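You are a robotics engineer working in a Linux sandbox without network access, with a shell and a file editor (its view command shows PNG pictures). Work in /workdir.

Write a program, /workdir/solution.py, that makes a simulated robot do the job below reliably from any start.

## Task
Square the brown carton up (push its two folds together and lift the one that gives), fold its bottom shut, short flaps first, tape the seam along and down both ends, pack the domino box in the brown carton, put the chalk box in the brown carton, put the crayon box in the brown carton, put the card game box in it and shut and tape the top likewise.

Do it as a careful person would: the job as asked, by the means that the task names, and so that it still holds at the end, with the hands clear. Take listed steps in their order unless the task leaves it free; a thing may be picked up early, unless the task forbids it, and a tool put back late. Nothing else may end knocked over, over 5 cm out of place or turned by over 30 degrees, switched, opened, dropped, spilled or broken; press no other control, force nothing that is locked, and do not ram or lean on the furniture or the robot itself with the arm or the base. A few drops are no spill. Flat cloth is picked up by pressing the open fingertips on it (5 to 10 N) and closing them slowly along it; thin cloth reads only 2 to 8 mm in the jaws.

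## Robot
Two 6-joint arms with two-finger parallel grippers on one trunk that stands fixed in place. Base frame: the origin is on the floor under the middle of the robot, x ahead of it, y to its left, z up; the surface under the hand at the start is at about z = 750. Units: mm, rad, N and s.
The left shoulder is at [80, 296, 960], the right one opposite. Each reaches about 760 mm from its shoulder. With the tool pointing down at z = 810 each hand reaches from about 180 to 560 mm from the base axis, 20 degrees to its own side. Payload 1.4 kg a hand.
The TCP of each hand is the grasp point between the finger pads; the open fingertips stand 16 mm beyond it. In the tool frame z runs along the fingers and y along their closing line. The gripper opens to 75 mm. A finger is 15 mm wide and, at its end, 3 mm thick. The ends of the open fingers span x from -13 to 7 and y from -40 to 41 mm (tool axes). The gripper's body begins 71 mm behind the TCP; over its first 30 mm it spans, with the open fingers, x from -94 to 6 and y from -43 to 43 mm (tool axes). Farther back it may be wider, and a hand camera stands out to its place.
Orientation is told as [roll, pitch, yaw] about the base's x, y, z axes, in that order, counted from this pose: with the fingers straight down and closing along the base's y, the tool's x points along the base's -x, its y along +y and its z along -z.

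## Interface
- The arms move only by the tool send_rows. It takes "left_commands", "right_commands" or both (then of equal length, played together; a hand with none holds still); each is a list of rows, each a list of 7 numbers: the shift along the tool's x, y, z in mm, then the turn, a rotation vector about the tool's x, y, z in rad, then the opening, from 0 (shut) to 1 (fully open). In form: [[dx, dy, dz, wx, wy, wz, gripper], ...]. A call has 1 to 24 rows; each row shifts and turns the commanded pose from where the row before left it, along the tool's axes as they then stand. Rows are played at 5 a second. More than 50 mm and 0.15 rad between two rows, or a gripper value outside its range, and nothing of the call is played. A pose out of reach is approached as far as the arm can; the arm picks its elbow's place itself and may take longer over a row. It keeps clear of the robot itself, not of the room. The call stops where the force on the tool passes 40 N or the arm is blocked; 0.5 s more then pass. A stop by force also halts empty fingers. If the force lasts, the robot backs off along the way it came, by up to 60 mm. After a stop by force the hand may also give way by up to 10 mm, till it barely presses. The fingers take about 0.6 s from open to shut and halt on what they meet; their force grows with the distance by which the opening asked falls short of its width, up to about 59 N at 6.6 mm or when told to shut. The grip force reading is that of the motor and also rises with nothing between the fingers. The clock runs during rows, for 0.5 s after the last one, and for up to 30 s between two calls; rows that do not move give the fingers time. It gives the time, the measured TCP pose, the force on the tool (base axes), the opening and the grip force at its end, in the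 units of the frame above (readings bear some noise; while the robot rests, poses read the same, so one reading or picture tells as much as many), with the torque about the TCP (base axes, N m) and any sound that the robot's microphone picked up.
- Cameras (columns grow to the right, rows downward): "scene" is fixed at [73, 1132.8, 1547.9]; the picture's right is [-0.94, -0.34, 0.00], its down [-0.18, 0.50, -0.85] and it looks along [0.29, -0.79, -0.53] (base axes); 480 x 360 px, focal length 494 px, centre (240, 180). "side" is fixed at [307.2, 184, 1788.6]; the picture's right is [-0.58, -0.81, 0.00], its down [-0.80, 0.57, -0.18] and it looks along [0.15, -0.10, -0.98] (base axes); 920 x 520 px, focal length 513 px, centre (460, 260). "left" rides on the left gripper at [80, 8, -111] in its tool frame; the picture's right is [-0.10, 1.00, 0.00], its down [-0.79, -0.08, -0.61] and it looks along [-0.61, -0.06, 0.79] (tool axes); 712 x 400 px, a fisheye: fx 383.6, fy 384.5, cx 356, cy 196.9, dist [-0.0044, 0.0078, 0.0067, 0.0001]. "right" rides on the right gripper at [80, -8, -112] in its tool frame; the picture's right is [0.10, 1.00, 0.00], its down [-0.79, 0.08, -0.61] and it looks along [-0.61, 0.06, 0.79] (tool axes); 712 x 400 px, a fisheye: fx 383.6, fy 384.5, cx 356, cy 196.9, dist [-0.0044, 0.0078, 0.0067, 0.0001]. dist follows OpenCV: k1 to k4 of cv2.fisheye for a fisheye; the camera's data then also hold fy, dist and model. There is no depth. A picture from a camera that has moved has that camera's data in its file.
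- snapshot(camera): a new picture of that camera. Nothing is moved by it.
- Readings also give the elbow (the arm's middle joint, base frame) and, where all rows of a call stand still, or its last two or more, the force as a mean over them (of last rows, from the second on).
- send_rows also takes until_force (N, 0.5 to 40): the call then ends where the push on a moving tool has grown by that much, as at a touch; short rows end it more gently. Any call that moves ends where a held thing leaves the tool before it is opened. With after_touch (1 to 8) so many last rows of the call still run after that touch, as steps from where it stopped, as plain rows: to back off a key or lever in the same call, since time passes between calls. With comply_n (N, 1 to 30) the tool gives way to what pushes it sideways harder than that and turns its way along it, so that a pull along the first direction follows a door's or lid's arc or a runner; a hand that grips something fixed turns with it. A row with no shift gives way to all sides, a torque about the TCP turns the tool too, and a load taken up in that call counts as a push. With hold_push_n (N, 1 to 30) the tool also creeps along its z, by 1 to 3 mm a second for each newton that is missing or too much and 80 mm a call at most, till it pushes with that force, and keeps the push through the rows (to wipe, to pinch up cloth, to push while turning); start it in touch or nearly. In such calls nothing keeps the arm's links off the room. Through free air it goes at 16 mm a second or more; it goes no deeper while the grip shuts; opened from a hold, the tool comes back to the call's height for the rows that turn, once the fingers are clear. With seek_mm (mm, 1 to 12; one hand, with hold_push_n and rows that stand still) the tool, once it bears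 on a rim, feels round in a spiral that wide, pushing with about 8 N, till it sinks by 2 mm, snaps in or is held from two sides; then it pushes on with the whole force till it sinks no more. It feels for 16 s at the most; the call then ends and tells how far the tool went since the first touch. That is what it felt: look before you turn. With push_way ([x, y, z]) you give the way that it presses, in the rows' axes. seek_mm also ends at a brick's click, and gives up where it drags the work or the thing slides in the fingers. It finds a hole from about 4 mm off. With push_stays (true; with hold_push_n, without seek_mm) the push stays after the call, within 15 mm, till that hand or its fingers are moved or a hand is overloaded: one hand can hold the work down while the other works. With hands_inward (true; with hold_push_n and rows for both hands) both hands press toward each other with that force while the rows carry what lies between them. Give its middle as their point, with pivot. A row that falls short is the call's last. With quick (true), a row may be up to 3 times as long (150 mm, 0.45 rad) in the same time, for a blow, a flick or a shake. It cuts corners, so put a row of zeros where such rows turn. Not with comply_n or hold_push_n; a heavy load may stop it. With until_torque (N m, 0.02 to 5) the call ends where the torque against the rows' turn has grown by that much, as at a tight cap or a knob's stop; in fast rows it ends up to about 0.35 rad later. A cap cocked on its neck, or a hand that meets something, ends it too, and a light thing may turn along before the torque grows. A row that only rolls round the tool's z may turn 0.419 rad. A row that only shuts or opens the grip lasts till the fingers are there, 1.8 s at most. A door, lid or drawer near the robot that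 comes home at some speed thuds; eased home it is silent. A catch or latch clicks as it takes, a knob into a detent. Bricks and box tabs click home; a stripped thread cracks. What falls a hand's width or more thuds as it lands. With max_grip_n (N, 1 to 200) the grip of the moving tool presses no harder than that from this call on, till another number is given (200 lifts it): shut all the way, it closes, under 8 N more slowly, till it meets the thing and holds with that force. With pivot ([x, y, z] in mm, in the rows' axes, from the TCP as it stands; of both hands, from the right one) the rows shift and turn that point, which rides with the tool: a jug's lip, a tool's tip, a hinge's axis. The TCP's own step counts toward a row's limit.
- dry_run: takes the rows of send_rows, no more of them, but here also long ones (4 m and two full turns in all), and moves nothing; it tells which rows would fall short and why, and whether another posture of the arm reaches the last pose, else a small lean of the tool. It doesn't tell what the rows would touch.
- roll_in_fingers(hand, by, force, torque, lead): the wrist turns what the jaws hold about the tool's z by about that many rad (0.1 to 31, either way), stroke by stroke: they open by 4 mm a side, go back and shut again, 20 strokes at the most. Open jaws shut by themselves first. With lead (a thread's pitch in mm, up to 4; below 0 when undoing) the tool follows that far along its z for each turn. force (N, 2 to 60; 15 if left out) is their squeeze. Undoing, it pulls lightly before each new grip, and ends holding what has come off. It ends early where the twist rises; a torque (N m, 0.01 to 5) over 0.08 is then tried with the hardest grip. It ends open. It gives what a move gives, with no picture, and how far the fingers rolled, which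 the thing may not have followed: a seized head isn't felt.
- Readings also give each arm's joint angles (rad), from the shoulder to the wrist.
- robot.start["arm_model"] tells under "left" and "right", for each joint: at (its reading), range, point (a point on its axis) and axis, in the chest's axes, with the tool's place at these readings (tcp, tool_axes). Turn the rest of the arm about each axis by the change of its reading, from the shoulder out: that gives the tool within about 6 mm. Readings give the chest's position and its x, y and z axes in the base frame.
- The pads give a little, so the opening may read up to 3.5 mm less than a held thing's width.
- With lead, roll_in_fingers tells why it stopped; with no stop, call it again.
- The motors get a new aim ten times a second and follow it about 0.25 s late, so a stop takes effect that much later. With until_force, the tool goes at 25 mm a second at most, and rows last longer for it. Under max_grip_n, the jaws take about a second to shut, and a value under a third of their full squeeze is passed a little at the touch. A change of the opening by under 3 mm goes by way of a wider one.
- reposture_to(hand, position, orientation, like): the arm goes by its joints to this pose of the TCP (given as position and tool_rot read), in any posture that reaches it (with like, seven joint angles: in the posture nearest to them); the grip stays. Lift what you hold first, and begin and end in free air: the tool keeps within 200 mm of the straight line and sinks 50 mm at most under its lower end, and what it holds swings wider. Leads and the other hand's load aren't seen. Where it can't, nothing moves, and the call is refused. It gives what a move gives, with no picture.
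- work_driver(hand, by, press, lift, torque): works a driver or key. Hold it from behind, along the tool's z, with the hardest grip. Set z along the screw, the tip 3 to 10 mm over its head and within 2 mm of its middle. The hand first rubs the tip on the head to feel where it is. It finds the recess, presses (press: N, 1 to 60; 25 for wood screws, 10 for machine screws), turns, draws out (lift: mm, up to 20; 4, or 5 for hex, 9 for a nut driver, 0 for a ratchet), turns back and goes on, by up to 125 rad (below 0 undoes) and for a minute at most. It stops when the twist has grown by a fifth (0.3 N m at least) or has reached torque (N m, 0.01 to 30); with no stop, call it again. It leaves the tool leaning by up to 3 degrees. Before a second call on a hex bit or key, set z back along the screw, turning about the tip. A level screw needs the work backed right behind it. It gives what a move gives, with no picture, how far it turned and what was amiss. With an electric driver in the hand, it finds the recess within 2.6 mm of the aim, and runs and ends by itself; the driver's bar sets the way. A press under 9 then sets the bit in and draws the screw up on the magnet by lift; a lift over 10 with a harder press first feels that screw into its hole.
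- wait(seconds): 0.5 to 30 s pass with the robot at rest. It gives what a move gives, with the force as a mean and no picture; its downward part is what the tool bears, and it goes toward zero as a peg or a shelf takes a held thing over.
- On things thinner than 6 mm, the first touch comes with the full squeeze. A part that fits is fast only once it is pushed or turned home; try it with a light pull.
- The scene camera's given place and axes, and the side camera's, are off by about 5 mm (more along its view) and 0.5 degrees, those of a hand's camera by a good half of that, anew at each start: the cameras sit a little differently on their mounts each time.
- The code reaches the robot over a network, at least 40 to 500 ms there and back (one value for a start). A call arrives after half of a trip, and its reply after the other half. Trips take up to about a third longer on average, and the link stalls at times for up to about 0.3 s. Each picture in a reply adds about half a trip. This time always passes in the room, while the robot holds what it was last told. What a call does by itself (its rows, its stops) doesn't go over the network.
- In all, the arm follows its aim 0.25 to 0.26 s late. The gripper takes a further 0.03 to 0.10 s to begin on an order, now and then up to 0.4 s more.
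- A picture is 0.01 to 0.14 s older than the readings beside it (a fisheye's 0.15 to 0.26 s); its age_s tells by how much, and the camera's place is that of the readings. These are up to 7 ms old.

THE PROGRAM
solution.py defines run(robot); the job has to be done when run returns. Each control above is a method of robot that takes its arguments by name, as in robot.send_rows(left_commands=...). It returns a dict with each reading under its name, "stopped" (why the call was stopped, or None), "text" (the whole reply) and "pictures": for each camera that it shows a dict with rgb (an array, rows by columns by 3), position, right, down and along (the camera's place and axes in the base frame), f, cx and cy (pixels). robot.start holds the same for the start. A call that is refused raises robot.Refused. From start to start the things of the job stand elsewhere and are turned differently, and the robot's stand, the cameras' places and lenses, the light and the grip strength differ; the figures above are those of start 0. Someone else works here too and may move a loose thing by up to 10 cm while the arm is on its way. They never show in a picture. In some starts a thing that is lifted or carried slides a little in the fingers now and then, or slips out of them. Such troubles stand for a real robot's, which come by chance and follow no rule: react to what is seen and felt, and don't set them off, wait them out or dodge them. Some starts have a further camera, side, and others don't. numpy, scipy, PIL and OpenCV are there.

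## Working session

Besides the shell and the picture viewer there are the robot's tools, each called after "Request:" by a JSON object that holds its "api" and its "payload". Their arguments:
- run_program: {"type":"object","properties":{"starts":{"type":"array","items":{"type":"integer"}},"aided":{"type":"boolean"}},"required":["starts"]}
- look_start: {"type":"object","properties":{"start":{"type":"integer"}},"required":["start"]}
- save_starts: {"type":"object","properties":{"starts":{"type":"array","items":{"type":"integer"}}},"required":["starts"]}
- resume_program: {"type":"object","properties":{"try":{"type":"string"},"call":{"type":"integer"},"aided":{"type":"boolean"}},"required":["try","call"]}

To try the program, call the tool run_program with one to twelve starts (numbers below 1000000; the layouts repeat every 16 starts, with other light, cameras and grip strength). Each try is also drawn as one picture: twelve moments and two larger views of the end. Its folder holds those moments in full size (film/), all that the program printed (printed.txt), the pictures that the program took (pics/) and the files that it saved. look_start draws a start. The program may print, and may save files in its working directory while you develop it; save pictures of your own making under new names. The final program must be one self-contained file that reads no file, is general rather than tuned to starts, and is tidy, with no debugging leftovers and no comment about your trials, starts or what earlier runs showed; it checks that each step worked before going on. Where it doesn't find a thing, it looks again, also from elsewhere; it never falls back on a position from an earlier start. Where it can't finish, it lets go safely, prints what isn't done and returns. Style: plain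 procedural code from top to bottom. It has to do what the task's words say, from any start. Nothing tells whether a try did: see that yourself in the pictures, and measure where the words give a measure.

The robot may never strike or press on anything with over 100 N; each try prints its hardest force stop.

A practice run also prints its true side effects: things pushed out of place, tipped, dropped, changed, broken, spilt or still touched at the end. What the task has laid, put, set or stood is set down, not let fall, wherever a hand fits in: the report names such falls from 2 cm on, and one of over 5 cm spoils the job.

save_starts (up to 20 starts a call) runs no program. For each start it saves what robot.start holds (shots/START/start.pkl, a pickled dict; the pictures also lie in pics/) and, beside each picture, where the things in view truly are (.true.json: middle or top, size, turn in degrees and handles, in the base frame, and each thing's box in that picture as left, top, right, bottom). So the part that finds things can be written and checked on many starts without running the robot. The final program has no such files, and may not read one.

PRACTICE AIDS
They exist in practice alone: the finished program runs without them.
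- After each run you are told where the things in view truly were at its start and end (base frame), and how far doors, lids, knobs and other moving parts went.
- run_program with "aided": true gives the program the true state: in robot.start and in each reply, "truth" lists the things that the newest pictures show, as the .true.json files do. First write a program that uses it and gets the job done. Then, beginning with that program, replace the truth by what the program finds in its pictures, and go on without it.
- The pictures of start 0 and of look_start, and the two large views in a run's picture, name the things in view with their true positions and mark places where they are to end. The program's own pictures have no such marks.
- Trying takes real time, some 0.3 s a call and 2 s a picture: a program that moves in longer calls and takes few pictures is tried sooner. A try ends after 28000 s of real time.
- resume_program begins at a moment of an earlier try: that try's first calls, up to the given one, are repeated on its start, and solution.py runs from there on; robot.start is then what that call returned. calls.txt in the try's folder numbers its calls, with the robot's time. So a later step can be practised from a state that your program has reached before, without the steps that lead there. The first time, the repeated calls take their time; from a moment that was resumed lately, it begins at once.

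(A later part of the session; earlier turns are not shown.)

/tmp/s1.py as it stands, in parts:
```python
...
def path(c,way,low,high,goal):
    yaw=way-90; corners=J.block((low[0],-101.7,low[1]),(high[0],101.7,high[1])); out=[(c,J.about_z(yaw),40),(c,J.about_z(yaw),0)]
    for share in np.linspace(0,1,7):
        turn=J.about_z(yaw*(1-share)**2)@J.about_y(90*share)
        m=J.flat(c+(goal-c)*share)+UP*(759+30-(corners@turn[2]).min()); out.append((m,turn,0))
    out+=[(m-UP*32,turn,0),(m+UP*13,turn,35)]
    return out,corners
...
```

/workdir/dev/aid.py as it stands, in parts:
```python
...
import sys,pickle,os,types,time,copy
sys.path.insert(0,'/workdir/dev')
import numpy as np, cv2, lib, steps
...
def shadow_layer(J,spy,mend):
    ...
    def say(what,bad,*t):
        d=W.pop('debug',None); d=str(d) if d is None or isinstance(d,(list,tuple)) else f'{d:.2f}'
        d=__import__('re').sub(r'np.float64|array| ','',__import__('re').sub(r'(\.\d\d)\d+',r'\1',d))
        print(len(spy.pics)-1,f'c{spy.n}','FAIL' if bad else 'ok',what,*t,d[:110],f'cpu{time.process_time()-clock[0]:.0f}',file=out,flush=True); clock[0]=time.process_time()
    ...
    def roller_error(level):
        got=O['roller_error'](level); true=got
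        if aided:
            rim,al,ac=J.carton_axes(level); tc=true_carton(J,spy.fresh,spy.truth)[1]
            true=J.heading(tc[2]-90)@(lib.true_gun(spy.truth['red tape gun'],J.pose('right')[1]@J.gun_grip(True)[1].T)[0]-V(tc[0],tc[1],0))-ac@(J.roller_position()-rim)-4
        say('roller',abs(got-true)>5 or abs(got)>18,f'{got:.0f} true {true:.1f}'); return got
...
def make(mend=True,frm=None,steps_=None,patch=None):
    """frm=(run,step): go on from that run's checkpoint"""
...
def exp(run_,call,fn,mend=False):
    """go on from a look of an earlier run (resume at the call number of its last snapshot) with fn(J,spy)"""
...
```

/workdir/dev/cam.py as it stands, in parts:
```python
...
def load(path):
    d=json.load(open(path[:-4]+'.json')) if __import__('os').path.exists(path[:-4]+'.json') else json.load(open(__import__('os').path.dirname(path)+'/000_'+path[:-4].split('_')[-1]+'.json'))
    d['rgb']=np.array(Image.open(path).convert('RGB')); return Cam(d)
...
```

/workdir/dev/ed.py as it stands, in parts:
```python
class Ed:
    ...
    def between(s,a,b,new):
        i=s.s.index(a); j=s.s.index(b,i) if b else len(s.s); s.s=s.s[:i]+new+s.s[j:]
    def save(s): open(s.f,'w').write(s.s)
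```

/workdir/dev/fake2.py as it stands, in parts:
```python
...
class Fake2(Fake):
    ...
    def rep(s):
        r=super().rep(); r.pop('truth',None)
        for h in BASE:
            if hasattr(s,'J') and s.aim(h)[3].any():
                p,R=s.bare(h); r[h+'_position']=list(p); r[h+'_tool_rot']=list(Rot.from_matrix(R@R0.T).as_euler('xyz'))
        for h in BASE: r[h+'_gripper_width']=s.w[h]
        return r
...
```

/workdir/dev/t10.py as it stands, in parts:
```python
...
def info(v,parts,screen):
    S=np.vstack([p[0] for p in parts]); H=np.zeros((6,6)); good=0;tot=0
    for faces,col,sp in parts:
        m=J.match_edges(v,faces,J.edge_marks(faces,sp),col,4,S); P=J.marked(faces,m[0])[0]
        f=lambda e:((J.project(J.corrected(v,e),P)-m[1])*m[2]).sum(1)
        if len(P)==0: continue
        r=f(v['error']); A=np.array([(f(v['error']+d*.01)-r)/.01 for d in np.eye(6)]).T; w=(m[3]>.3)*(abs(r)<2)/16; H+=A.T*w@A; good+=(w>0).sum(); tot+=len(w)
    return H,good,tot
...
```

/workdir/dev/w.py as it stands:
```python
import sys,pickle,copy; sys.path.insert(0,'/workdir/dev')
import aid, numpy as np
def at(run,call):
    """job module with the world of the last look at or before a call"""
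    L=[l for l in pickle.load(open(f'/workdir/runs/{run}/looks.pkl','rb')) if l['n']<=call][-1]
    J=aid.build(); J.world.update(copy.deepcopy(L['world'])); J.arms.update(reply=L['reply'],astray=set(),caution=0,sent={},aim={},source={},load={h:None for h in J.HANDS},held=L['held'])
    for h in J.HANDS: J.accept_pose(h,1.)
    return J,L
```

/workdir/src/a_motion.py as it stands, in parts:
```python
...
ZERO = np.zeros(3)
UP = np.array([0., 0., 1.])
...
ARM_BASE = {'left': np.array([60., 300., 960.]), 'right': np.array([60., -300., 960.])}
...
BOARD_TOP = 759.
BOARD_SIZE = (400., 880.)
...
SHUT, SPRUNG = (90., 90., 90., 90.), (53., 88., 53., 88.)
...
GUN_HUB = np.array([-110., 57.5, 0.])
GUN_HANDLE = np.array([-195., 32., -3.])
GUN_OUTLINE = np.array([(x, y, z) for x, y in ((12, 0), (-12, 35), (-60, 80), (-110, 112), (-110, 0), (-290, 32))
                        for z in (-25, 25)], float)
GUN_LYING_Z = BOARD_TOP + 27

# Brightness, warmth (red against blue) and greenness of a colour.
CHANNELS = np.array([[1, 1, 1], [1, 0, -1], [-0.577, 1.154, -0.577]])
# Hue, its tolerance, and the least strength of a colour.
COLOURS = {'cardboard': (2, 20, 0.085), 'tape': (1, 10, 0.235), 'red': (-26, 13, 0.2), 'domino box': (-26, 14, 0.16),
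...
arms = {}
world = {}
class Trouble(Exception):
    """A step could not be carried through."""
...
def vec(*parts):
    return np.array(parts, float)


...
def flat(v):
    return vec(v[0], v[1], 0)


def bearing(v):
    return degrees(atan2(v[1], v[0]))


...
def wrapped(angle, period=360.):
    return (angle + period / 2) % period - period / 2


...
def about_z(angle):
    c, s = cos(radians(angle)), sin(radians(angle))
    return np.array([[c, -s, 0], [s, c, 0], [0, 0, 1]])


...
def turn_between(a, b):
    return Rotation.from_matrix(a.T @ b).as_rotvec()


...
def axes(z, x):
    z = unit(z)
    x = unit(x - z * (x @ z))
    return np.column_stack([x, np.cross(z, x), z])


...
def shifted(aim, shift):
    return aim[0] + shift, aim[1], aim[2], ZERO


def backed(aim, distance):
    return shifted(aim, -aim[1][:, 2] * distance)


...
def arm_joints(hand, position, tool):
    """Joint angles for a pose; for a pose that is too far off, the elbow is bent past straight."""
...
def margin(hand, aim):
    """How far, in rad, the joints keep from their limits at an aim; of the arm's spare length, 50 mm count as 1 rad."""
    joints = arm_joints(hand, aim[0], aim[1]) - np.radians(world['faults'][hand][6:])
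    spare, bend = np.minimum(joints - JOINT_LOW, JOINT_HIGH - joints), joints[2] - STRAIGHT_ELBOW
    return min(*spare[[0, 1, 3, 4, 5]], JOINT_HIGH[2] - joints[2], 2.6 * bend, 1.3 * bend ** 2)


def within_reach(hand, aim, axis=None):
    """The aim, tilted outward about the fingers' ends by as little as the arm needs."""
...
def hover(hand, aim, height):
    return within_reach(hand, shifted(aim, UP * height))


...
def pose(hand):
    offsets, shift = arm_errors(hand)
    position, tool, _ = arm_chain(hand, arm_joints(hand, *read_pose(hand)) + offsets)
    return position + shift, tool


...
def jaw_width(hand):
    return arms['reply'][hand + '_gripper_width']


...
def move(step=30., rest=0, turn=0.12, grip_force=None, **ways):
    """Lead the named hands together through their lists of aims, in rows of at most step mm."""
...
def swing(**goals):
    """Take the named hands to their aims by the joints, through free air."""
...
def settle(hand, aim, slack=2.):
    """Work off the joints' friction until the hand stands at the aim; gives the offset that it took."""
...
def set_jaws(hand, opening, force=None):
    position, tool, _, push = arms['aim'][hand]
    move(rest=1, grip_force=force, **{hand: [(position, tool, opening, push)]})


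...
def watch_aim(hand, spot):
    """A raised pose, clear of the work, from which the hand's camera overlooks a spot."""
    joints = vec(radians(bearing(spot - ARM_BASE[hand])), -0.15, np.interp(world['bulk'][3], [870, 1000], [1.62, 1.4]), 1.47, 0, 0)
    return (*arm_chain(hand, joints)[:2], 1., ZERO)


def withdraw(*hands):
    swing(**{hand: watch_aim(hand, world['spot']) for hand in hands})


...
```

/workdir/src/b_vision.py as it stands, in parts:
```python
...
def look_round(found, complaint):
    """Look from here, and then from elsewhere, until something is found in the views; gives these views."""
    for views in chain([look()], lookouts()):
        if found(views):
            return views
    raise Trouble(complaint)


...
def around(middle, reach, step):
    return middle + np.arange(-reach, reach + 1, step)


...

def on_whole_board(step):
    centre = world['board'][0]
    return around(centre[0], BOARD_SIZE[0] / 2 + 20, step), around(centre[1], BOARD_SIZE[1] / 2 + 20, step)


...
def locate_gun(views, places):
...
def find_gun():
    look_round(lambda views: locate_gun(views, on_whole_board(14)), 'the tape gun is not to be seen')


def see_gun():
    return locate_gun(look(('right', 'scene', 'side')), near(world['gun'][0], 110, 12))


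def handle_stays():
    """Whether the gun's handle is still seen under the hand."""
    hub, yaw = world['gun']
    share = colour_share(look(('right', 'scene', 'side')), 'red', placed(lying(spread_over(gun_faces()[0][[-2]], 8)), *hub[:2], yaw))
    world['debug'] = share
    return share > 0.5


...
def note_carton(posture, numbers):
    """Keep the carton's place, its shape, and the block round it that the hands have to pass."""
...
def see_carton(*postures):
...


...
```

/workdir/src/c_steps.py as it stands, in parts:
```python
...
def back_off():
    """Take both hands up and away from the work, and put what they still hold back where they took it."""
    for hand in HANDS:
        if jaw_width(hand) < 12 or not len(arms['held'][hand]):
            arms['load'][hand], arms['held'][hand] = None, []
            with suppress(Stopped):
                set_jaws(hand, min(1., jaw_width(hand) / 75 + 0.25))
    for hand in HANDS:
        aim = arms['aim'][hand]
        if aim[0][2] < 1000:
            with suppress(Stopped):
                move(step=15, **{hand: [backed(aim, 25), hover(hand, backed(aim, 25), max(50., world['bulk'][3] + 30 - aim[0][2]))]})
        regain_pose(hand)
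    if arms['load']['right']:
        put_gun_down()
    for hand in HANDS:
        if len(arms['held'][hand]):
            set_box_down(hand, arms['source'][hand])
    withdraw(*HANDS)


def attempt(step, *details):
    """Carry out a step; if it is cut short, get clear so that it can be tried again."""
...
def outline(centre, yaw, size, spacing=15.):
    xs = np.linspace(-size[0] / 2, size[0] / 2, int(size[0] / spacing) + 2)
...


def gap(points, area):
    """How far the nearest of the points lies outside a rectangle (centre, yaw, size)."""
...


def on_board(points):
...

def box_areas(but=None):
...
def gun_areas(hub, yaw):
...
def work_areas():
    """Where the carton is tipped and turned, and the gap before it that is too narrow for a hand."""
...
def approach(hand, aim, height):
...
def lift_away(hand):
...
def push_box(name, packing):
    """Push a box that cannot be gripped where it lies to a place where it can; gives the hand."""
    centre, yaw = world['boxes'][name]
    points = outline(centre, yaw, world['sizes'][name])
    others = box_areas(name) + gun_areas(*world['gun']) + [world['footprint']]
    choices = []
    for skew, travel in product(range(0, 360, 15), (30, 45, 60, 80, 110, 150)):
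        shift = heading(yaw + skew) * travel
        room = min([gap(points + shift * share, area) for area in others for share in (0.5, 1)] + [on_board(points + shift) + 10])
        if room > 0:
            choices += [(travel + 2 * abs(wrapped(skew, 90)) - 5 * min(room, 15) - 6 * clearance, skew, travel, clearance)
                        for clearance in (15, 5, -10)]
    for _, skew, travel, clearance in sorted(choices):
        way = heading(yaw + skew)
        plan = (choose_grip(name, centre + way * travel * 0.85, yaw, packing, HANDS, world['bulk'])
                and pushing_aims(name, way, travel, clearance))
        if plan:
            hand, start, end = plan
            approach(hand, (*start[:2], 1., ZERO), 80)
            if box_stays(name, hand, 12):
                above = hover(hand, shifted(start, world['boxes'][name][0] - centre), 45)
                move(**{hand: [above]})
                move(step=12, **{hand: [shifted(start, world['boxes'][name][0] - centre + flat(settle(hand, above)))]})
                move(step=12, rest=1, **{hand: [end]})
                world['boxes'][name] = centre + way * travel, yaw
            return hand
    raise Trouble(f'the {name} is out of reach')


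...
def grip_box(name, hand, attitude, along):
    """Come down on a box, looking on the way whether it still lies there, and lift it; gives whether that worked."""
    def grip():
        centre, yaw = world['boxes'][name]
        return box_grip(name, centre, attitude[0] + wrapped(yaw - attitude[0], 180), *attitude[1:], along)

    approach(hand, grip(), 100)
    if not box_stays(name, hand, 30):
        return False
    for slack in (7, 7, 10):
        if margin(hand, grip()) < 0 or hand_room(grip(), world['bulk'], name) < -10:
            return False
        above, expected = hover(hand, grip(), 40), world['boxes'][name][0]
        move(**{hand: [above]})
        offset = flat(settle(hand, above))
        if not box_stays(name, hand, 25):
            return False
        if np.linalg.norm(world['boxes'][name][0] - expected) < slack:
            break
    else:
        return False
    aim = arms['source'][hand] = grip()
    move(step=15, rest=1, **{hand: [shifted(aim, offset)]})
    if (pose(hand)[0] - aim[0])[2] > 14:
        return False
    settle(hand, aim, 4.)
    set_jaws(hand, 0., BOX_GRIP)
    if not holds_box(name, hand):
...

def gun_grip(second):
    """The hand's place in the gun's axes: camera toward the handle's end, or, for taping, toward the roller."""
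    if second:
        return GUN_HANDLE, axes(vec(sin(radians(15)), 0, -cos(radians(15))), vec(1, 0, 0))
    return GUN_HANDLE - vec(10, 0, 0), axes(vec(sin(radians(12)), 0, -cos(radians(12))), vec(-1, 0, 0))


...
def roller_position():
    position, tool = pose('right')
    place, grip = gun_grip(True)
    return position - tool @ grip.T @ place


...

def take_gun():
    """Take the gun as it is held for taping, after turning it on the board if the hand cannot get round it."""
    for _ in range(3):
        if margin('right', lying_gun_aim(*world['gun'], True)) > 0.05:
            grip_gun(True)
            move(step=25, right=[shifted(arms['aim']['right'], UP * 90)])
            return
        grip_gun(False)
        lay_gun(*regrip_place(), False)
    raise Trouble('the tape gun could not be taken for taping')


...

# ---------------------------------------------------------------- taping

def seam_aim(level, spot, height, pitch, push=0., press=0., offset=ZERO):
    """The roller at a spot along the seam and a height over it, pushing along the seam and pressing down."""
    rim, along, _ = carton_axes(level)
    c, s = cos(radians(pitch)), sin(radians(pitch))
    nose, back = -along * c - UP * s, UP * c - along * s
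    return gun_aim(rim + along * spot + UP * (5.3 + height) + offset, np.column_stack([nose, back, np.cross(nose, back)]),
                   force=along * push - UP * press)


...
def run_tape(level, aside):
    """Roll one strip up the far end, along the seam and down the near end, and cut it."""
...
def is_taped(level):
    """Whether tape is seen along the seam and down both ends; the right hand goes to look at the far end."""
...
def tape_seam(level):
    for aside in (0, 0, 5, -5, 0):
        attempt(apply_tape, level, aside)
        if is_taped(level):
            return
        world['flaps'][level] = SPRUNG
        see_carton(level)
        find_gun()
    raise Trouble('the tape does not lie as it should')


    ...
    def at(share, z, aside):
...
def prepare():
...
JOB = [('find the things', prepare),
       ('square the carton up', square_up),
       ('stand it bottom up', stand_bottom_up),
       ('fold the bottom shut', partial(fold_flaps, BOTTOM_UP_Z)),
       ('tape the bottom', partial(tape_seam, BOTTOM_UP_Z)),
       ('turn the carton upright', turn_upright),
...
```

View /workdir/v/a.png

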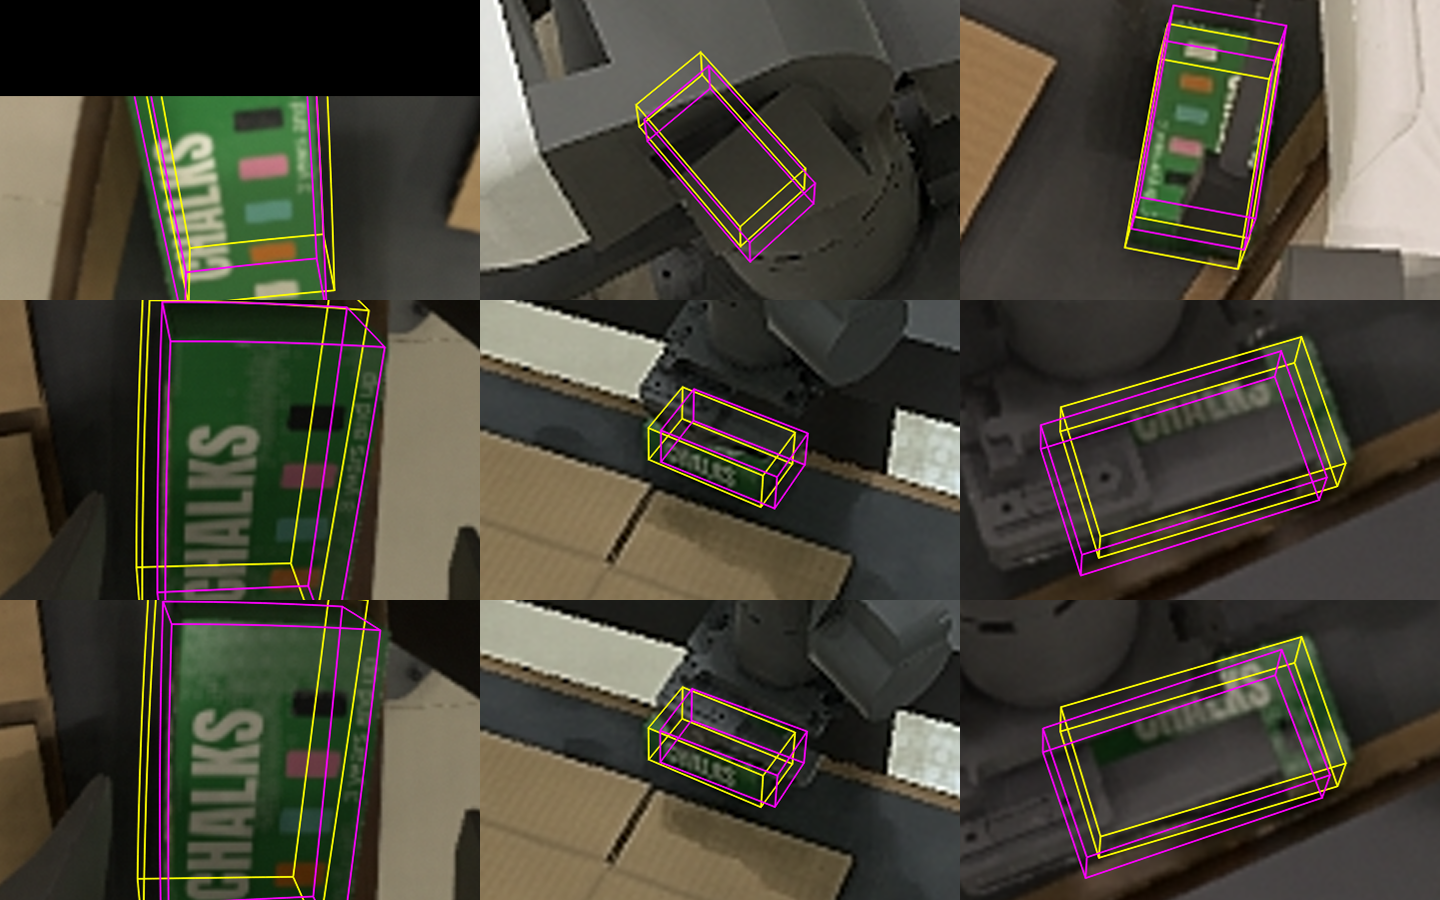

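```bash
cd /workdir; awk '$1>=66 && $1<=160' runs/067_start143/trace.txt | grep -v "look:" | sed 's/| C [^t]*top[^t]*th [0-9]* b [^t]*t [-?0-9]* [-?0-9]* [-?0-9]* [-?0-9]*//' | cut -c1-230 | head -70; sed -n 12,32p runs/067_start143/vis.txt | cut -c1-70
```

```text
70 t77 grip_box:197<pick_box:230 r[1 -0 3 F -0 0 1 w71]  
71 t77 grip_box:198<pick_box:230 r[2 -0 2 F 0 -1 -0 w71]  
76 t80 grip_box:197<pick_box:230 r[2 -2 1 F -1 -2 0 w71]  
77 t80 grip_box:198<pick_box:230 r[2 -1 1 F -0 -2 -0 w71]  
82 t83 grip_box:197<pick_box:230 r[-0 -1 -2 F 1 3 -0 w71]  
83 t84 grip_box:198<pick_box:230 r[-0 -2 -3 F 0 1 -0 w71]  
88 t86 lift_away:130<pick_box:233 r[1 -2 -2 F -0 -1 -0 w71]  
93 t91 pick_box:235<move_box_clear:278 r[1 2 1 F 1 0 -0 w75]  
94 t92 approach:125<grip_box:190 r[0 -2 -0 F 1 -0 0 w71]  
95 t93 approach:126<grip_box:190 r[1 -1 2 F 0 0 0 w71]  
100 t96 grip_box:197<pick_box:230 r[1 0 3 F -0 1 1 w71]  
101 t97 grip_box:198<pick_box:230 r[1 -0 3 F 0 0 0 w71]  
106 t99 grip_box:197<pick_box:230 r[1 -2 1 F 0 -1 -1 w71]  
107 t100 grip_box:198<pick_box:230 r[2 -1 2 F -1 -0 -0 w71]  
112 t103 grip_box:197<pick_box:230 r[-1 -1 -2 F 1 1 0 w71]  
113 t103 grip_box:198<pick_box:230 r[-2 -2 -4 F 0 -0 0 w71]  
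114 t104 grip_box:198<pick_box:230 r[-1 -2 -3 F -2 -0 -0 w71]  
119 t107 lift_away:130<pick_box:233 r[0 -1 -2 F 1 2 -0 w71]  
124 t110 pick_box:235<move_box_clear:278 r[-0 3 1 F 1 1 1 w75]  
125 t112 approach:125<grip_box:190 r[2 -3 2 F -0 0 0 w71]  
126 t114 approach:126<grip_box:190 r[1 -1 2 F -1 -0 1 w71]  
131 t116 grip_box:197<pick_box:230 r[1 1 4 F 0 -0 1 w71]  
132 t117 grip_box:198<pick_box:230 r[1 1 3 F -0 0 2 w71]  
137 t120 grip_box:197<pick_box:230 r[1 -1 1 F -1 -1 -1 w71]  
138 t120 grip_box:198<pick_box:230 r[1 -1 2 F -1 -2 1 w71]  
143 t124 grip_box:206<pick_box:230 r[1 1 3 F 0 -0 0 w71]  
144 t125 grip_box:210<pick_box:230 r[0 -1 1 F -1 -2 2 w48]  
145 t127 grip_box:215<pick_box:230 r[0 -0 -5 F 0 -0 -1 w46]  chal 220 14 822 y-95 t7 
146 t128 approach:124<set_box_down:243 l[-1 0 0 F 0 -0 2 w75]  
147 t133 approach:125<set_box_down:243 r[0 -5 -3 F -0 0 -1 w46]  chal 251 177 856 y150 t1 
148 t134 approach:126<set_box_down:243 r[1 -3 -1 F -1 -2 -1 w46]  chal 253 178 828 y150 t4 
149 t135 set_box_down:244<move_box_clear:280 r[1 -3 -2 F -1 -2 -1 w46]  chal 254 182 829 y150 t4 
150 t137 set_box_down:244<move_box_clear:280 r[1 -1 7 F -1 -1 2 w45]  chal 254 184 775 y150 t3 
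151 t138 set_box_down:246<move_box_clear:280 r[1 -0 3 F 0 -1 1 w71]  
152 t139 lift_away:130<set_box_down:247 r[1 0 -4 F 1 3 -1 w71]  
153 t142 set_box_down:248<move_box_clear:280 r[0 2 0 F -0 -0 0 w75]  
159 t147 approach:125<grip_box:190 r[-1 -2 2 F -2 -0 -1 w75]  
160 t148 approach:126<grip_box:190 r[1 -2 2 F -0 -0 0 w75]  
9 c61 ok chalk box see_box e -0.1 -4.1 1.1  ((2.40),[(0.81),(0.35)]) c
10 c69 ok chalk box see_box e -2.2 -2.8 0.7  ((1.82),[(0.70),(0.41)]) 
11 c75 FAIL chalk box see_box e -2.2 8.4 0.8  ((1.06),[(0.74),(0.34)])
12 c81 ok chalk box see_box e -2.6 -2.8 1.0  ((1.20),[(0.74),(0.40)]) 
13 c87 FAIL chalk box see_box e -1.5 7.3 1.3  ((1.05),[(0.79),(0.38)])
14 c92 ok chalk box see_box e -1.4 -0.2 0.6  ((1.87),[(0.73),(0.42)]) 
15 c99 ok chalk box see_box e -2.0 -2.7 0.6  ((1.81),[(0.69),(0.45)]) 
16 c105 FAIL chalk box see_box e -1.4 7.8 0.6  ((1.13),[(0.77),(0.44)]
17 c111 ok chalk box see_box e -2.3 -2.7 1.2  ((1.19),[(0.76),(0.41)])
18 c118 FAIL chalk box see_box e -0.6 7.4 0.7  ((1.13),[(0.76),(0.47)]
19 c123 ok chalk box see_box e -2.0 -3.0 0.9  ((1.87),[(0.79),(0.40)])
20 c130 ok chalk box see_box e -1.8 -0.7 0.8  ((1.85),[(0.68),(0.41)])
21 c136 FAIL chalk box see_box e -2.7 7.6 2.0  ((1.17),[(0.66),(0.34)]
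22 c142 FAIL chalk box see_box e -3.3 6.7 2.0  ((1.33),[(0.50),(0.30)]
23 c158 ok chalk box find_box e -0.4 -1.6 -0.2  ((2.60),[(0.85),(0.40)
24 c164 ok card game box see_box e 1.0 -2.5 0.1  ((2.73),[(0.91),(0.22
25 c170 ok card game box see_box e 1.0 -1.2 0.2  ((1.95),[(0.91),(0.22
26 c185 ok card game box find_box e 0.7 -1.3 0.5  ((3.17),[(0.91),(0.4
27 c192 ok tube_stays True ((0.58),[(390.46),(28.93),(-0.08),(2.06)]) 
28 c206 ok carton lying e -0.1 0.1 0.2 -0.5  ((0.74),[(0.21),(0.73),(0
29 c222 ok carton lying e 0.5 -2.0 0.3 -0.0  ((0.75),[(0.22),(0.26),(0
```

```bash
cd /workdir; cat > /tmp/e1.py <<'E'
import sys; sys.path.insert(0,'/workdir/dev')
from ed import Ed
e=Ed('src/a_motion.py')
e.rep('''GUN_LYING_Z = BOARD_TOP + 27
''','''GUN_LYING_Z = BOARD_TOP + 27
# Grips on the gun's handle: whether the hand's camera is toward the roller (1) or not (-1), and the fingers' lean toward it.
TAPING_GRIP, CARRYING_GRIP = (1, 15), (-1, 12)
GUN_GRIPS = (CARRYING_GRIP, TAPING_GRIP, (-1, 0), (1, 0), (1, -10), (-1, -10), (-1, 24), (1, -20))
''')
e.save()
e=Ed('src/b_vision.py')
e.rep("place, grip = gun_grip(True)","place, grip = gun_grip(*TAPING_GRIP)")
e.rep('''def on_whole_board(step):
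    centre = world['board'][0]
    return around(centre[0], BOARD_SIZE[0] / 2 + 20, step), around(centre[1], BOARD_SIZE[1] / 2 + 20, step)''','''def on_whole_board(step, beyond=20):
    centre = world['board'][0]
    return around(centre[0], BOARD_SIZE[0] / 2 + beyond, step), around(centre[1], BOARD_SIZE[1] / 2 + beyond, step)''')
e.rep("look_round(lambda views: locate_gun(views, on_whole_board(14)),","look_round(lambda views: locate_gun(views, on_whole_board(14)) or locate_gun(views, on_whole_board(14, 150)),\n              ")
e.save()
e=Ed('src/c_steps.py')
e.rep('''        if np.linalg.norm(world['boxes'][name][0] - expected) < slack:
            break
''','''        if (abs((world['boxes'][name][0] - expected) @ about_z(world['boxes'][name][1]))[:2] < (slack, 7)).all():
            break
''')
e.rep("for slack in (7, 7, 10):","for slack in (7, 13, 16):")
e.between('def gun_grip(second):','# ---------------------------------------------------------------- taping','''def gun_grip(way, lean):
    """The hand's place and axes in the gun's axes."""
    return GUN_HANDLE - vec(10 * (way < 0), 0, 0), axes(vec(sin(radians(lean)), 0, -cos(radians(lean))), vec(way, 0, 0))


def gun_aim(roller, gun, grip, opening=0., force=ZERO):
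    place, tool = gun_grip(*grip)
    return roller + gun @ place, gun @ tool, opening, force


def lying_gun_aim(hub, yaw, grip, opening=0.):
    return gun_aim(flat(hub) + UP * GUN_LYING_Z - about_z(yaw) @ GUN_HUB, about_z(yaw), grip, opening)


def gun_margin(hub, yaw, grip):
    return margin('right', lying_gun_aim(hub, yaw, grip))


def roller_position():
    position, tool = pose('right')
    place, grip = gun_grip(*TAPING_GRIP)
    return position - tool @ grip.T @ place


def holds_gun():
    return 15 < jaw_width('right') < 30


def bear_gun(grip):
    place, tool = gun_grip(*grip)
    world['gun grip'], world['gun home'] = grip, world['gun home'] or world['gun']
    arms['load']['right'] = 3.7, tool.T @ (vec(-115, 55, 0) - place), tool.T @ -place
    arms['held']['right'] = (GUN_OUTLINE - place) @ tool


def gun_lies_at(hub, yaw, slack):
    return np.linalg.norm(world['gun'][0] - hub) < slack and abs(wrapped(world['gun'][1] - yaw)) < 0.6 * slack


def grip_gun(grip):
    """Look at the lying gun from above, grip its handle and lift it a little."""
    for _ in range(4):
        hub, yaw = world['gun']
        outward = bearing(hub - ARM_BASE['right'])
        approach('right', lying_gun_aim(hub, outward + np.clip(wrapped(yaw - outward), -60, 60), CARRYING_GRIP, 1.), 120)
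        if see_gun() and gun_lies_at(hub, yaw, 30):
            aim = lying_gun_aim(*world['gun'], grip, 0.75)
            clear = within_reach('right', backed(aim, 90))
            swing(right=clear)
            move(right=[backed(aim, 45)])
            offset = flat(settle('right', backed(aim, 45)))
            if handle_stays():
                move(step=15, rest=2, right=[shifted(aim, offset - UP * 2)])
                set_jaws('right', 0., 200)
                if holds_gun():
                    bear_gun(grip)
                    move(step=15, rest=1, right=[shifted(lying_gun_aim(*world['gun'], grip), UP * 45)])
                    return
                set_jaws('right', 0.75)
            move(right=[clear])
        lift_away('right')
        withdraw('right')
        find_gun()
    raise Trouble('the tape gun could not be gripped')


def lay_gun(hub, yaw):
    aim, held = lying_gun_aim(hub, yaw, world['gun grip']), arms['aim']['right']
    if np.linalg.norm(aim[0] - held[0]) > 200 or np.linalg.norm(turn_between(aim[1], held[1])) > 1.4:
        swing(right=hover('right', aim, 110))
    move(step=20, turn=0.1, right=[shifted(aim, UP * 45)])
    move(step=8, rest=1, right=[shifted(aim, flat(settle('right', shifted(aim, UP * 45))))])
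    arms['load']['right'], arms['held']['right'] = None, []
    set_jaws('right', 0.)
    set_jaws('right', 0.75)
    move(right=[backed(arms['aim']['right'], 100)])
    world['gun'] = hub, yaw


def regrip_place(*grips):
    """A free place near the gun's own where it lies so turned that the hand can take it with either grip."""
    hub, yaw = world['gun home']
    taken = box_areas() + work_areas()
    choices = []
    for shift in outline(ZERO, 0, (200, 100), 20.):
        for turned in range(int(yaw), int(yaw) + 100, 5):
            if on_board((hub + shift)[None]) > 42 and all(gun_margin(hub + shift, turned, grip) > 0.2 for grip in grips):
                points = np.vstack([outline(*area, 25.) for area in gun_areas(hub + shift, turned)])
                room = min(gap(points, area) for area in taken)
                choices.append((np.linalg.norm(shift) / 10 + (turned - yaw) / 3 - 2 * min(room, 25), tuple(hub + shift), turned))
    if not choices:
        raise Trouble('there is no place to turn the tape gun')
    _, place, turned = min(choices)
    return vec(*place), turned


def take_gun(grip):
    """Take the gun with a grip, after turning it on the board if the hand cannot get round it so."""
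    for _ in range(3):
        if gun_margin(*world['gun'], grip) > 0.05:
            grip_gun(grip)
            return
        other = max(GUN_GRIPS, key=lambda other: min(0.12, gun_margin(*world['gun'], other)))
        grip_gun(other)
        lay_gun(*regrip_place(grip, other))
    raise Trouble('the tape gun could not be taken')


def put_gun_down(hub, yaw):
    lay_gun(hub, yaw)
    lift_away('right')
    withdraw('right')


def carry_gun_home():
    take_gun(CARRYING_GRIP)
    lay_gun(*world['gun home'])
    lift_away('right')
    swing(right=watch_aim('right', world['gun home'][0]))


def put_gun_back():
    for _ in range(5):
        if gun_lies_at(*world['gun home'], 25):
            return
        attempt(carry_gun_home)
        find_gun()
    raise Trouble('the tape gun does not lie in its place')


''')
e.rep('''    if arms['load']['right']:
        put_gun_down()''','''    if arms['load']['right']:
        put_gun_down(*world['gun'])''')
e.rep('''np.column_stack([nose, back, np.cross(nose, back)]),
                   force=along * push - UP * press)''','''np.column_stack([nose, back, np.cross(nose, back)]),
                   TAPING_GRIP, force=along * push - UP * press)''')
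e.rep('''    take_gun()
    swing(right=seam_aim(level, -160, 75, 80))
    run_tape(level, aside)
    put_gun_down()
''','''    take_gun(TAPING_GRIP)
    move(step=25, right=[hover('right', arms['aim']['right'], 90)])
    swing(right=seam_aim(level, -160, 75, 80))
    run_tape(level, aside)
    put_gun_down(*world['gun'])
''')
e.rep('''        if is_taped(level):
            return
        world['flaps'][level] = SPRUNG
        see_carton(level)
        find_gun()
''','''        taped, laid = is_taped(level), world['gun']
        if not taped:
            world['flaps'][level] = SPRUNG
            see_carton(level)
        find_gun()
        if world['gun home'] and not gun_lies_at(*laid, 50):
            put_gun_back()
        if taped:
            return
''')
e.save()
E
python3 /tmp/e1.py; sed -i 's/J.gun_grip(True)/J.gun_grip(1,15)/g' dev/aid.py dev/fake2.py; grep -n "gun_grip\|second" dev/fake2.py src/*.py | grep -v "first, second\|corners" | cut -c1-170; bash dev/fk.sh 0 1 2 3 4 5 6 7 8 9 10 11 12 13 14 15 | cut -c1-200
```

```text
dev/fake2.py:20:    def wait(s,seconds): s.t+=seconds; return s.rep()
src/a_motion.py:465:def dwell(seconds):
src/a_motion.py:466:    arms['reply'] = arms['robot'].wait(seconds=seconds)
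src/b_vision.py:172:        second = first - first % 4 + (first + 1) % 4
src/b_vision.py:578:    place, grip = gun_grip(*TAPING_GRIP)
src/c_steps.py:671:def gun_grip(way, lean):
src/c_steps.py:677:    place, tool = gun_grip(*grip)
src/c_steps.py:691:    place, grip = gun_grip(*TAPING_GRIP)
src/c_steps.py:700:    place, tool = gun_grip(*grip)
carton left [set_creases:436, attempt:27] 16x 0:-3
hand-hand [fold_short_flaps:606, attempt:27] 16x 0:-15
hand-hand [fold_long_flaps:644, attempt:27] 16x 0:-2
domino box left [open_tube:391, attempt:27] 1:-3 6:-2
beam right [set_box_down:240, move_box_clear:276] 5:0 8:0 13:0 14:0
beam right [set_jaws:462, set_box_down:242] 5:0 8:0 13:0 14:0
beam left [push_box:169, pick_box:223] 15:-2
beam left [push_box:170, pick_box:223] 15:-1
0:810 1:726 2:784 3:788 4:773 5:766 6:805 7:745 8:741 9:777 10:790 11:754 12:760 13:764 14:764 15:787
```

```bash
cd /workdir; cat dev/fake2.py
```

```text
"""ideal robot with a coarse collision check: fake2.py START... | RUN STEP"""
import sys,pickle,runpy,os,traceback
sys.path.insert(0,'/workdir/dev')
from fake import *
import hand as Hd
class Fake2(Fake):
    fake=True
    def __init__(s,*a): super().__init__(*a); s.w={h:75. for h in BASE}; s.told=set(); s.rows=[]; s.calls=0
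    def rep(s):
        r=super().rep(); r.pop('truth',None)
        for h in BASE:
            if hasattr(s,'J') and s.aim(h)[3].any():
                p,R=s.bare(h); r[h+'_position']=list(p); r[h+'_tool_rot']=list(Rot.from_matrix(R@R0.T).as_euler('xyz'))
        for h in BASE: r[h+'_gripper_width']=s.w[h]
        return r
    def aim(s,h): return s.goal.get(h,s.J.arms['aim'][h])
    def bare(s,h):
        l=s.J.arms['load'][h]; s.J.arms['load'][h]=None; P=s.J.sprung_pose(h,(*s.aim(h)[:3],np.zeros(3))); s.J.arms['load'][h]=l; return P
    goal={}
    def wait(s,seconds): s.t+=seconds; return s.rep()
    def send_rows(s,left_commands=None,right_commands=None,**k):
        s.rows=[]; C={'left':left_commands,'right':right_commands}; s.calls+=1
        names=[];f=sys._getframe(1); loc={}
        while f:
            if f.f_code.co_filename in('c_steps.py','a_motion.py'): names.append(f'{f.f_code.co_name}:{f.f_lineno}'); loc={**f.f_locals,**loc}
            f=f.f_back
        s.names=names; s.goal={h:w[-1] for h,w in sys._getframe(2).f_locals['rows'].items()}
        for i in range(len(left_commands or right_commands)):
            for h in BASE:
                if C[h]:
                    w=C[h][i]; p,R=s.P[h]; s.P[h]=(p+R@w[:3],R@Rot.from_rotvec(w[3:6]).as_matrix()); assert np.linalg.norm(w[:3])<=50 and np.linalg.norm(w[3:6])<=0.15 and 0<=w[6]<=1,w
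                    m=ik(h,*s.P[h])[1]
                    if m<0: s.tell(f'reach {h}',round(m,2))
                    held=22 if any(n.startswith('grip_gun') for n in names) else {'d':46,'ch':45,'cr':50,'ca':54}[loc['name'][:1 if loc['name'][0]=='d' else 2]] if any(n.startswith('grip_box') for n in names) else 0
                    if w[6]>0: s.w[h]=w[6]*75
                    elif held or s.w[h] not in(22,46,45,50,54): s.w[h]=held
            s.rows.append(dict(s.P))
        s.t+=0.8+0.2*len(s.rows); return s.rep()
    def tell(s,what,val):
        key=(what,[n for n in s.names if not n.startswith(('play:','move:','swing:','move_both','roll:'))][:2]); k=str(key)
        if k not in s.told: s.told.add(k); print('   FAKE',*key,val)
    def check(s,J,k,kw):
        s.J=J
        if k!='send_rows': return
        free=any(n.startswith(('swing','lift_away','approach')) for n in s.names); worst={}
        soft=any(s.aim(h)[3].any() for h in BASE)
        for P in s.rows if not soft else [{h:s.bare(h) for h in BASE}]:
            d={'hand-hand':Hd.hh(P['left'],P['right'])-15}
            for h in BASE:
                Q=P[h][0]+np.vstack([Hd.HP,[(0,38,16),(0,-38,16)]])@P[h][1].T
                d['beam '+h]=Hd.dbox(Q,(-80,-420,820),(160,420,885))-15; d['table '+h]=Q[:-2,2].min()-772
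                d['bin '+h]=J.distance_to_block(Q,*J.left_fence()).min()-5
                if free and h+'_commands' in kw:
                    if len(J.arms['held'][h]): Q=np.vstack([Q,P[h][0]+J.arms['held'][h]@P[h][1].T])
                    d['carton '+h]=J.distance_to_block(Q,*J.world['bulk']).min()-20; d['low '+h]=Q[:,2].min()-805
            for h in BASE:
                Q=P[h][0]+Hd.HP@P[h][1].T
                if 'gun' in J.world and not any('box' in n or 'gun' in n for n in s.names):
                    for n,(c,y) in J.world['boxes'].items(): d[n+' '+h]=J.distance_to_block(np.vstack([Q,P[h][0]+P[h][1][:,2]*16]),c,y,J.BOXES[n],759+J.BOXES[n][2]).min()-8
                    for k_,a_ in enumerate(J.gun_areas(*J.world['gun'])):
                        if J.arms['load']['right'] is None: d[f'gun{k_} '+h]=J.distance_to_block(np.vstack([Q,P[h][0]+P[h][1][:,2]*16]),*a_,759+(54 if k_<2 else 42)).min()-8
            for n,v in d.items(): worst[n]=min(v,worst.get(n,0))
        for n,v in worst.items():
            if v<0: s.tell(n,round(v))
if __name__=='__main__':
    os.makedirs('/tmp/fk',exist_ok=True); os.chdir('/tmp/fk'); import aid
    if '_start' in sys.argv[1]:
        m=pickle.load(open(f'/workdir/runs/{sys.argv[1]}/marks.pkl','rb'))[int(sys.argv[2])]; r=Fake2(m['reply'],m['arms']['sent'])
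        (runpy.run_path('/workdir/solution.py')['run'] if os.environ.get('SOL') else aid.make(True,(sys.argv[1],int(sys.argv[2]))))(r); print('call',m['n'],'time',r.t)
    else:
      for a in sys.argv[1:]:
        os.environ['LAY']=a; r=Fake2(pickle.load(open(f'/workdir/shots/{a}/start.pkl','rb')))
        try: (runpy.run_path('/workdir/solution.py')['run'] if os.environ.get('SOL') else aid.make())(r)
        except Exception: print(''.join(traceback.format_exc().splitlines(True)[-9:]))
        print('== start',a,'time',round(r.t),'calls',r.calls)
```

```bash
cd /workdir; cat > dev/t_gun.py <<'E'
import sys,io,contextlib; sys.path.insert(0,'/workdir/dev')
from fake2 import *
import aid,collections
os.makedirs('/tmp/fk',exist_ok=True); os.chdir('/tmp/fk')
rng=np.random.default_rng(int(sys.argv[1])); N=collections.Counter()
for k in range(int(sys.argv[2])):
    a=str(rng.integers(16)); os.environ['LAY']=a; r=Fake2(pickle.load(open(f'/workdir/shots/{a}/start.pkl','rb'))); info={}
    def patch(J,spy):
        W=J.world
        def step():
            J.prepare(); W['gun home']=W['gun']; W['boxes']={}; W['flaps'][J.UPRIGHT_Z]=J.SHUT; J.note_carton(J.UPRIGHT_Z,[*W['spot'][:2],153,89,*J.SHUT]); J.withdraw(*J.HANDS)
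            while 1:
                g=J.vec(rng.uniform(380,570),W['gun'][0][1]+rng.uniform(-40,170),0),rng.uniform(-40,170)
                if min(J.gap(J.outline(*x),W['footprint']) for x in J.gun_areas(*g))>15: break
            W['gun']=info['g']=g; info['t']=r.t; J.put_gun_back()
        J.JOB[:]=[('x',step)]
    out=io.StringIO()
    with contextlib.redirect_stdout(out): aid.make(True,None,None,patch)(r)
    L=[l.strip() for l in out.getvalue().split('\n') if l.strip().startswith(('FAKE','#','Gave'))]
    N[bool(L),any(l.startswith('Gave') for l in L)]+=1
    if L: print(a,info['g'][0][:2].round(),round(info['g'][1]),round(r.t-info['t']),[l[:110] for l in dict.fromkeys(L)][:3])
print(N)
E
(python3 dev/t_gun.py 1 40 > /tmp/g1.txt 2>&1 &); python3 dev/t_gun.py 2 40 >/tmp/g2.txt 2>&1; sleep 8; cat /tmp/g1.txt /tmp/g2.txt | cut -c1-330
```

```text
7 [ 561. -452.] 159 79 ["# back_off Stopped('the right hand cannot reach') ['take_gun:774', 'grip_gun:720']", "# back_off Trouble('the tape gun does not lie in its place') ['run:1007', 'put_gun_back:798']", 'Gave up (the tape gun does not lie in its place). Not done: x; end']
7 [ 385. -341.] 153 74 ["# back_off Stopped('the right hand cannot reach') ['take_gun:774', 'grip_gun:720']", "# back_off Trouble('the tape gun does not lie in its place') ['run:1007', 'put_gun_back:798']", 'Gave up (the tape gun does not lie in its place). Not done: x; end']
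13 [ 526. -388.] 135 53 ["FAKE reach right ['grip_gun:727', 'take_gun:774'] -0.03", "FAKE reach right ['lay_gun:740', 'take_gun:775'] -0.03"]
9 [ 565. -251.] 106 23 ["FAKE reach right ['grip_gun:720', 'take_gun:774'] -0.03", "FAKE reach right ['grip_gun:723', 'take_gun:774'] -0.03", "FAKE reach right ['set_jaws:462', 'grip_gun:724'] -0.03"]
Counter({(False, False): 36, (True, True): 3, (True, False): 1})
15 [ 548. -290.] 138 93 ["FAKE reach right ['grip_gun:720', 'take_gun:774'] -0.03", "FAKE reach right ['settle:456', 'grip_gun:721'] -0.03", "# back_off Stopped('the right hand cannot reach') ['take_gun:774', 'grip_gun:723']"]
12 [ 544. -390.] 147 87 ["FAKE reach right ['grip_gun:720', 'take_gun:774'] -0.03", "# back_off Stopped('the right hand cannot reach') ['take_gun:774', 'grip_gun:723']", "FAKE reach right ['set_jaws:462', 'back_off:9'] -0.03"]
7 [ 565. -358.] 121 62 ["# back_off Stopped('the right hand cannot reach') ['take_gun:774', 'grip_gun:719']", "# back_off Trouble('the tape gun does not lie in its place') ['run:1007', 'put_gun_back:798']", 'Gave up (the tape gun does not lie in its place). Not done: x; end']
12 [ 563. -435.] 105 80 ["# back_off Stopped('the right hand cannot reach') ['take_gun:774', 'grip_gun:720']", "# back_off Trouble('the tape gun does not lie in its place') ['run:1007', 'put_gun_back:798']", 'Gave up (the tape gun does not lie in its place). Not done: x; end']
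0 [ 381. -265.] 4 22 ["FAKE beam right ['grip_gun:723', 'take_gun:771'] -9", "FAKE beam right ['set_jaws:462', 'grip_gun:724'] -6"]
4 [ 548. -165.] 110 45 ["FAKE reach right ['grip_gun:720', 'take_gun:774'] -0.03", "FAKE reach right ['grip_gun:723', 'take_gun:774'] -0.03", "FAKE reach right ['grip_gun:727', 'take_gun:774'] -0.03"]
Counter({(False, False): 34, (True, True): 4, (True, False): 2})
```

```bash
cd /workdir; cat > /tmp/e1.py <<'E'
import sys; sys.path.insert(0,'/workdir/dev')
from ed import Ed
e=Ed('src/c_steps.py')
e.rep('''    return margin('right', lying_gun_aim(hub, yaw, grip))
''','''    aim = lying_gun_aim(hub, yaw, grip)
    return min(margin('right', aim), margin('right', backed(aim, 45)) + 0.06)
''')
e.rep("min(0.12, gun_margin(","min(0.15, gun_margin(")
e.save()
E
python3 /tmp/e1.py; (python3 dev/t_gun.py 1 40 > /tmp/g1.txt 2>&1 &); python3 dev/t_gun.py 2 40 >/tmp/g2.txt 2>&1; sleep 8; cat /tmp/g1.txt /tmp/g2.txt | cut -c1-200
cat > /tmp/t2.py <<'E'
import sys; sys.path.insert(0,'/workdir/dev')
from w import *
J,L=at('067_start129',530)
for g in (([385,-341,0],153),([561,-452,0],159),([548,-290,0],138),([529,-311,0],120)):
    for grip in J.GUN_GRIPS:
        a=J.lying_gun_aim(np.array(g[0],float),g[1],grip); print(g,grip,[round(J.margin('right',J.backed(a,d)),2) for d in(0,45,90)],J.arm_joints('right',*a[:2]).round(2)) if J.margin('right',a)>-0.2 else 0
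E
python3 /tmp/t2.py | sed 's/np.float64//g'
```

```text
7 [ 561. -452.] 159 79 ["# back_off Stopped('the right hand cannot reach') ['take_gun:775', 'grip_gun:721']", "# back_off Trouble('the tape gun does not lie in its place') ['run:1008', 'put_gun_back:7
13 [ 526. -388.] 135 53 ["FAKE reach right ['grip_gun:728', 'take_gun:775'] -0.03", "FAKE reach right ['lay_gun:741', 'take_gun:776'] -0.03"]
9 [ 565. -251.] 106 23 ["FAKE reach right ['grip_gun:721', 'take_gun:775'] -0.03", "FAKE reach right ['grip_gun:724', 'take_gun:775'] -0.03", "FAKE reach right ['set_jaws:462', 'grip_gun:725'] -0.03"]
Counter({(False, False): 37, (True, True): 2, (True, False): 1})
15 [ 548. -290.] 138 93 ["FAKE reach right ['grip_gun:721', 'take_gun:775'] -0.03", "FAKE reach right ['settle:456', 'grip_gun:722'] -0.03", "# back_off Stopped('the right hand cannot reach') ['take_g
12 [ 544. -390.] 147 87 ["FAKE reach right ['grip_gun:721', 'take_gun:775'] -0.03", "# back_off Stopped('the right hand cannot reach') ['take_gun:775', 'grip_gun:724']", "FAKE reach right ['set_jaws:4
7 [ 565. -358.] 121 62 ["# back_off Stopped('the right hand cannot reach') ['take_gun:775', 'grip_gun:720']", "# back_off Trouble('the tape gun does not lie in its place') ['run:1008', 'put_gun_back:7
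12 [ 563. -435.] 105 80 ["# back_off Stopped('the right hand cannot reach') ['take_gun:775', 'grip_gun:721']", "# back_off Trouble('the tape gun does not lie in its place') ['run:1008', 'put_gun_back:
0 [ 381. -265.] 4 22 ["FAKE beam right ['grip_gun:724', 'take_gun:772'] -9", "FAKE beam right ['set_jaws:462', 'grip_gun:725'] -6"]
4 [ 548. -165.] 110 45 ["FAKE reach right ['grip_gun:721', 'take_gun:775'] -0.03", "FAKE reach right ['grip_gun:724', 'take_gun:775'] -0.03", "FAKE reach right ['grip_gun:728', 'take_gun:775'] -0.03"]
Counter({(False, False): 34, (True, True): 4, (True, False): 2})
([385, -341, 0], 153) (1, 15) [(0.14), (-0.14), (-0.38)] [-0.2  1.2  0.8  1.4 -0.1  0.3]
([385, -341, 0], 153) (1, 0) [(0.63), (0.49), (0.34)] [-0.2  0.9  1.3  0.9 -0.   0.3]
([385, -341, 0], 153) (1, -10) [(0.9), (0.78), (0.65)] [-0.1  0.8  1.6  0.6  0.1  0.3]
([385, -341, 0], 153) (1, -20) [(1.18), (1.07), (0.93)] [-0.1  0.6  1.8  0.4  0.1  0.3]
([548, -290, 0], 138) (1, -20) [(-0.1), (-0.02), (-0.01)] [-0.   1.5  0.2  1.2  0.2  0.7]
([529, -311, 0], 120) (-1, 0) [(-0.1), (-0.1), (-0.1)] [-0.1  1.2  0.7  1.2 -0.  -2.2]
([529, -311, 0], 120) (1, -10) [(-0.15), (-0.21), (-0.35)] [-0.1  1.5  0.2  1.4  0.1  0.9]
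([529, -311, 0], 120) (-1, -10) [(-0.06), (-0.05), (-0.04)] [-0.   1.1  1.   1.   0.1 -2.1]
([529, -311, 0], 120) (1, -20) [(0.37), (0.39), (0.32)] [-0.1  1.2  0.8  1.   0.3  0.9]
```

```bash
cd /workdir; sed -i 's/(-1, 24), (1, -20))/(-1, 24), (1, -20), (1, -30))/' src/a_motion.py; cat > solution.py <<'E'
import sys; sys.path.insert(0,'/workdir/dev')
import aid
def fn(J,spy):
    J.withdraw('right'); J.find_gun(); J.put_gun_back()
run=aid.exp('067_start129',524,fn)
E
python3 dev/t_gun.py 2 40 | cut -c1-150
```

```text
7 [ 565. -358.] 121 53 ["FAKE reach right ['grip_gun:728', 'take_gun:775'] -0.03", "FAKE reach right ['lay_gun:741', 'take_gun:776'] -0.03"]
12 [ 563. -435.] 105 97 ["FAKE reach right ['grip_gun:721', 'take_gun:775'] -0.03", "# back_off Stopped('the right hand cannot reach') ['take_gun:775'
0 [ 381. -265.] 4 22 ["FAKE beam right ['grip_gun:724', 'take_gun:772'] -9", "FAKE beam right ['set_jaws:462', 'grip_gun:725'] -6"]
4 [ 548. -165.] 110 53 ["FAKE reach right ['grip_gun:721', 'take_gun:775'] -0.03", "FAKE reach right ['grip_gun:724', 'take_gun:775'] -0.03", "FAKE re
Counter({(False, False): 36, (True, False): 3, (True, True): 1})
```

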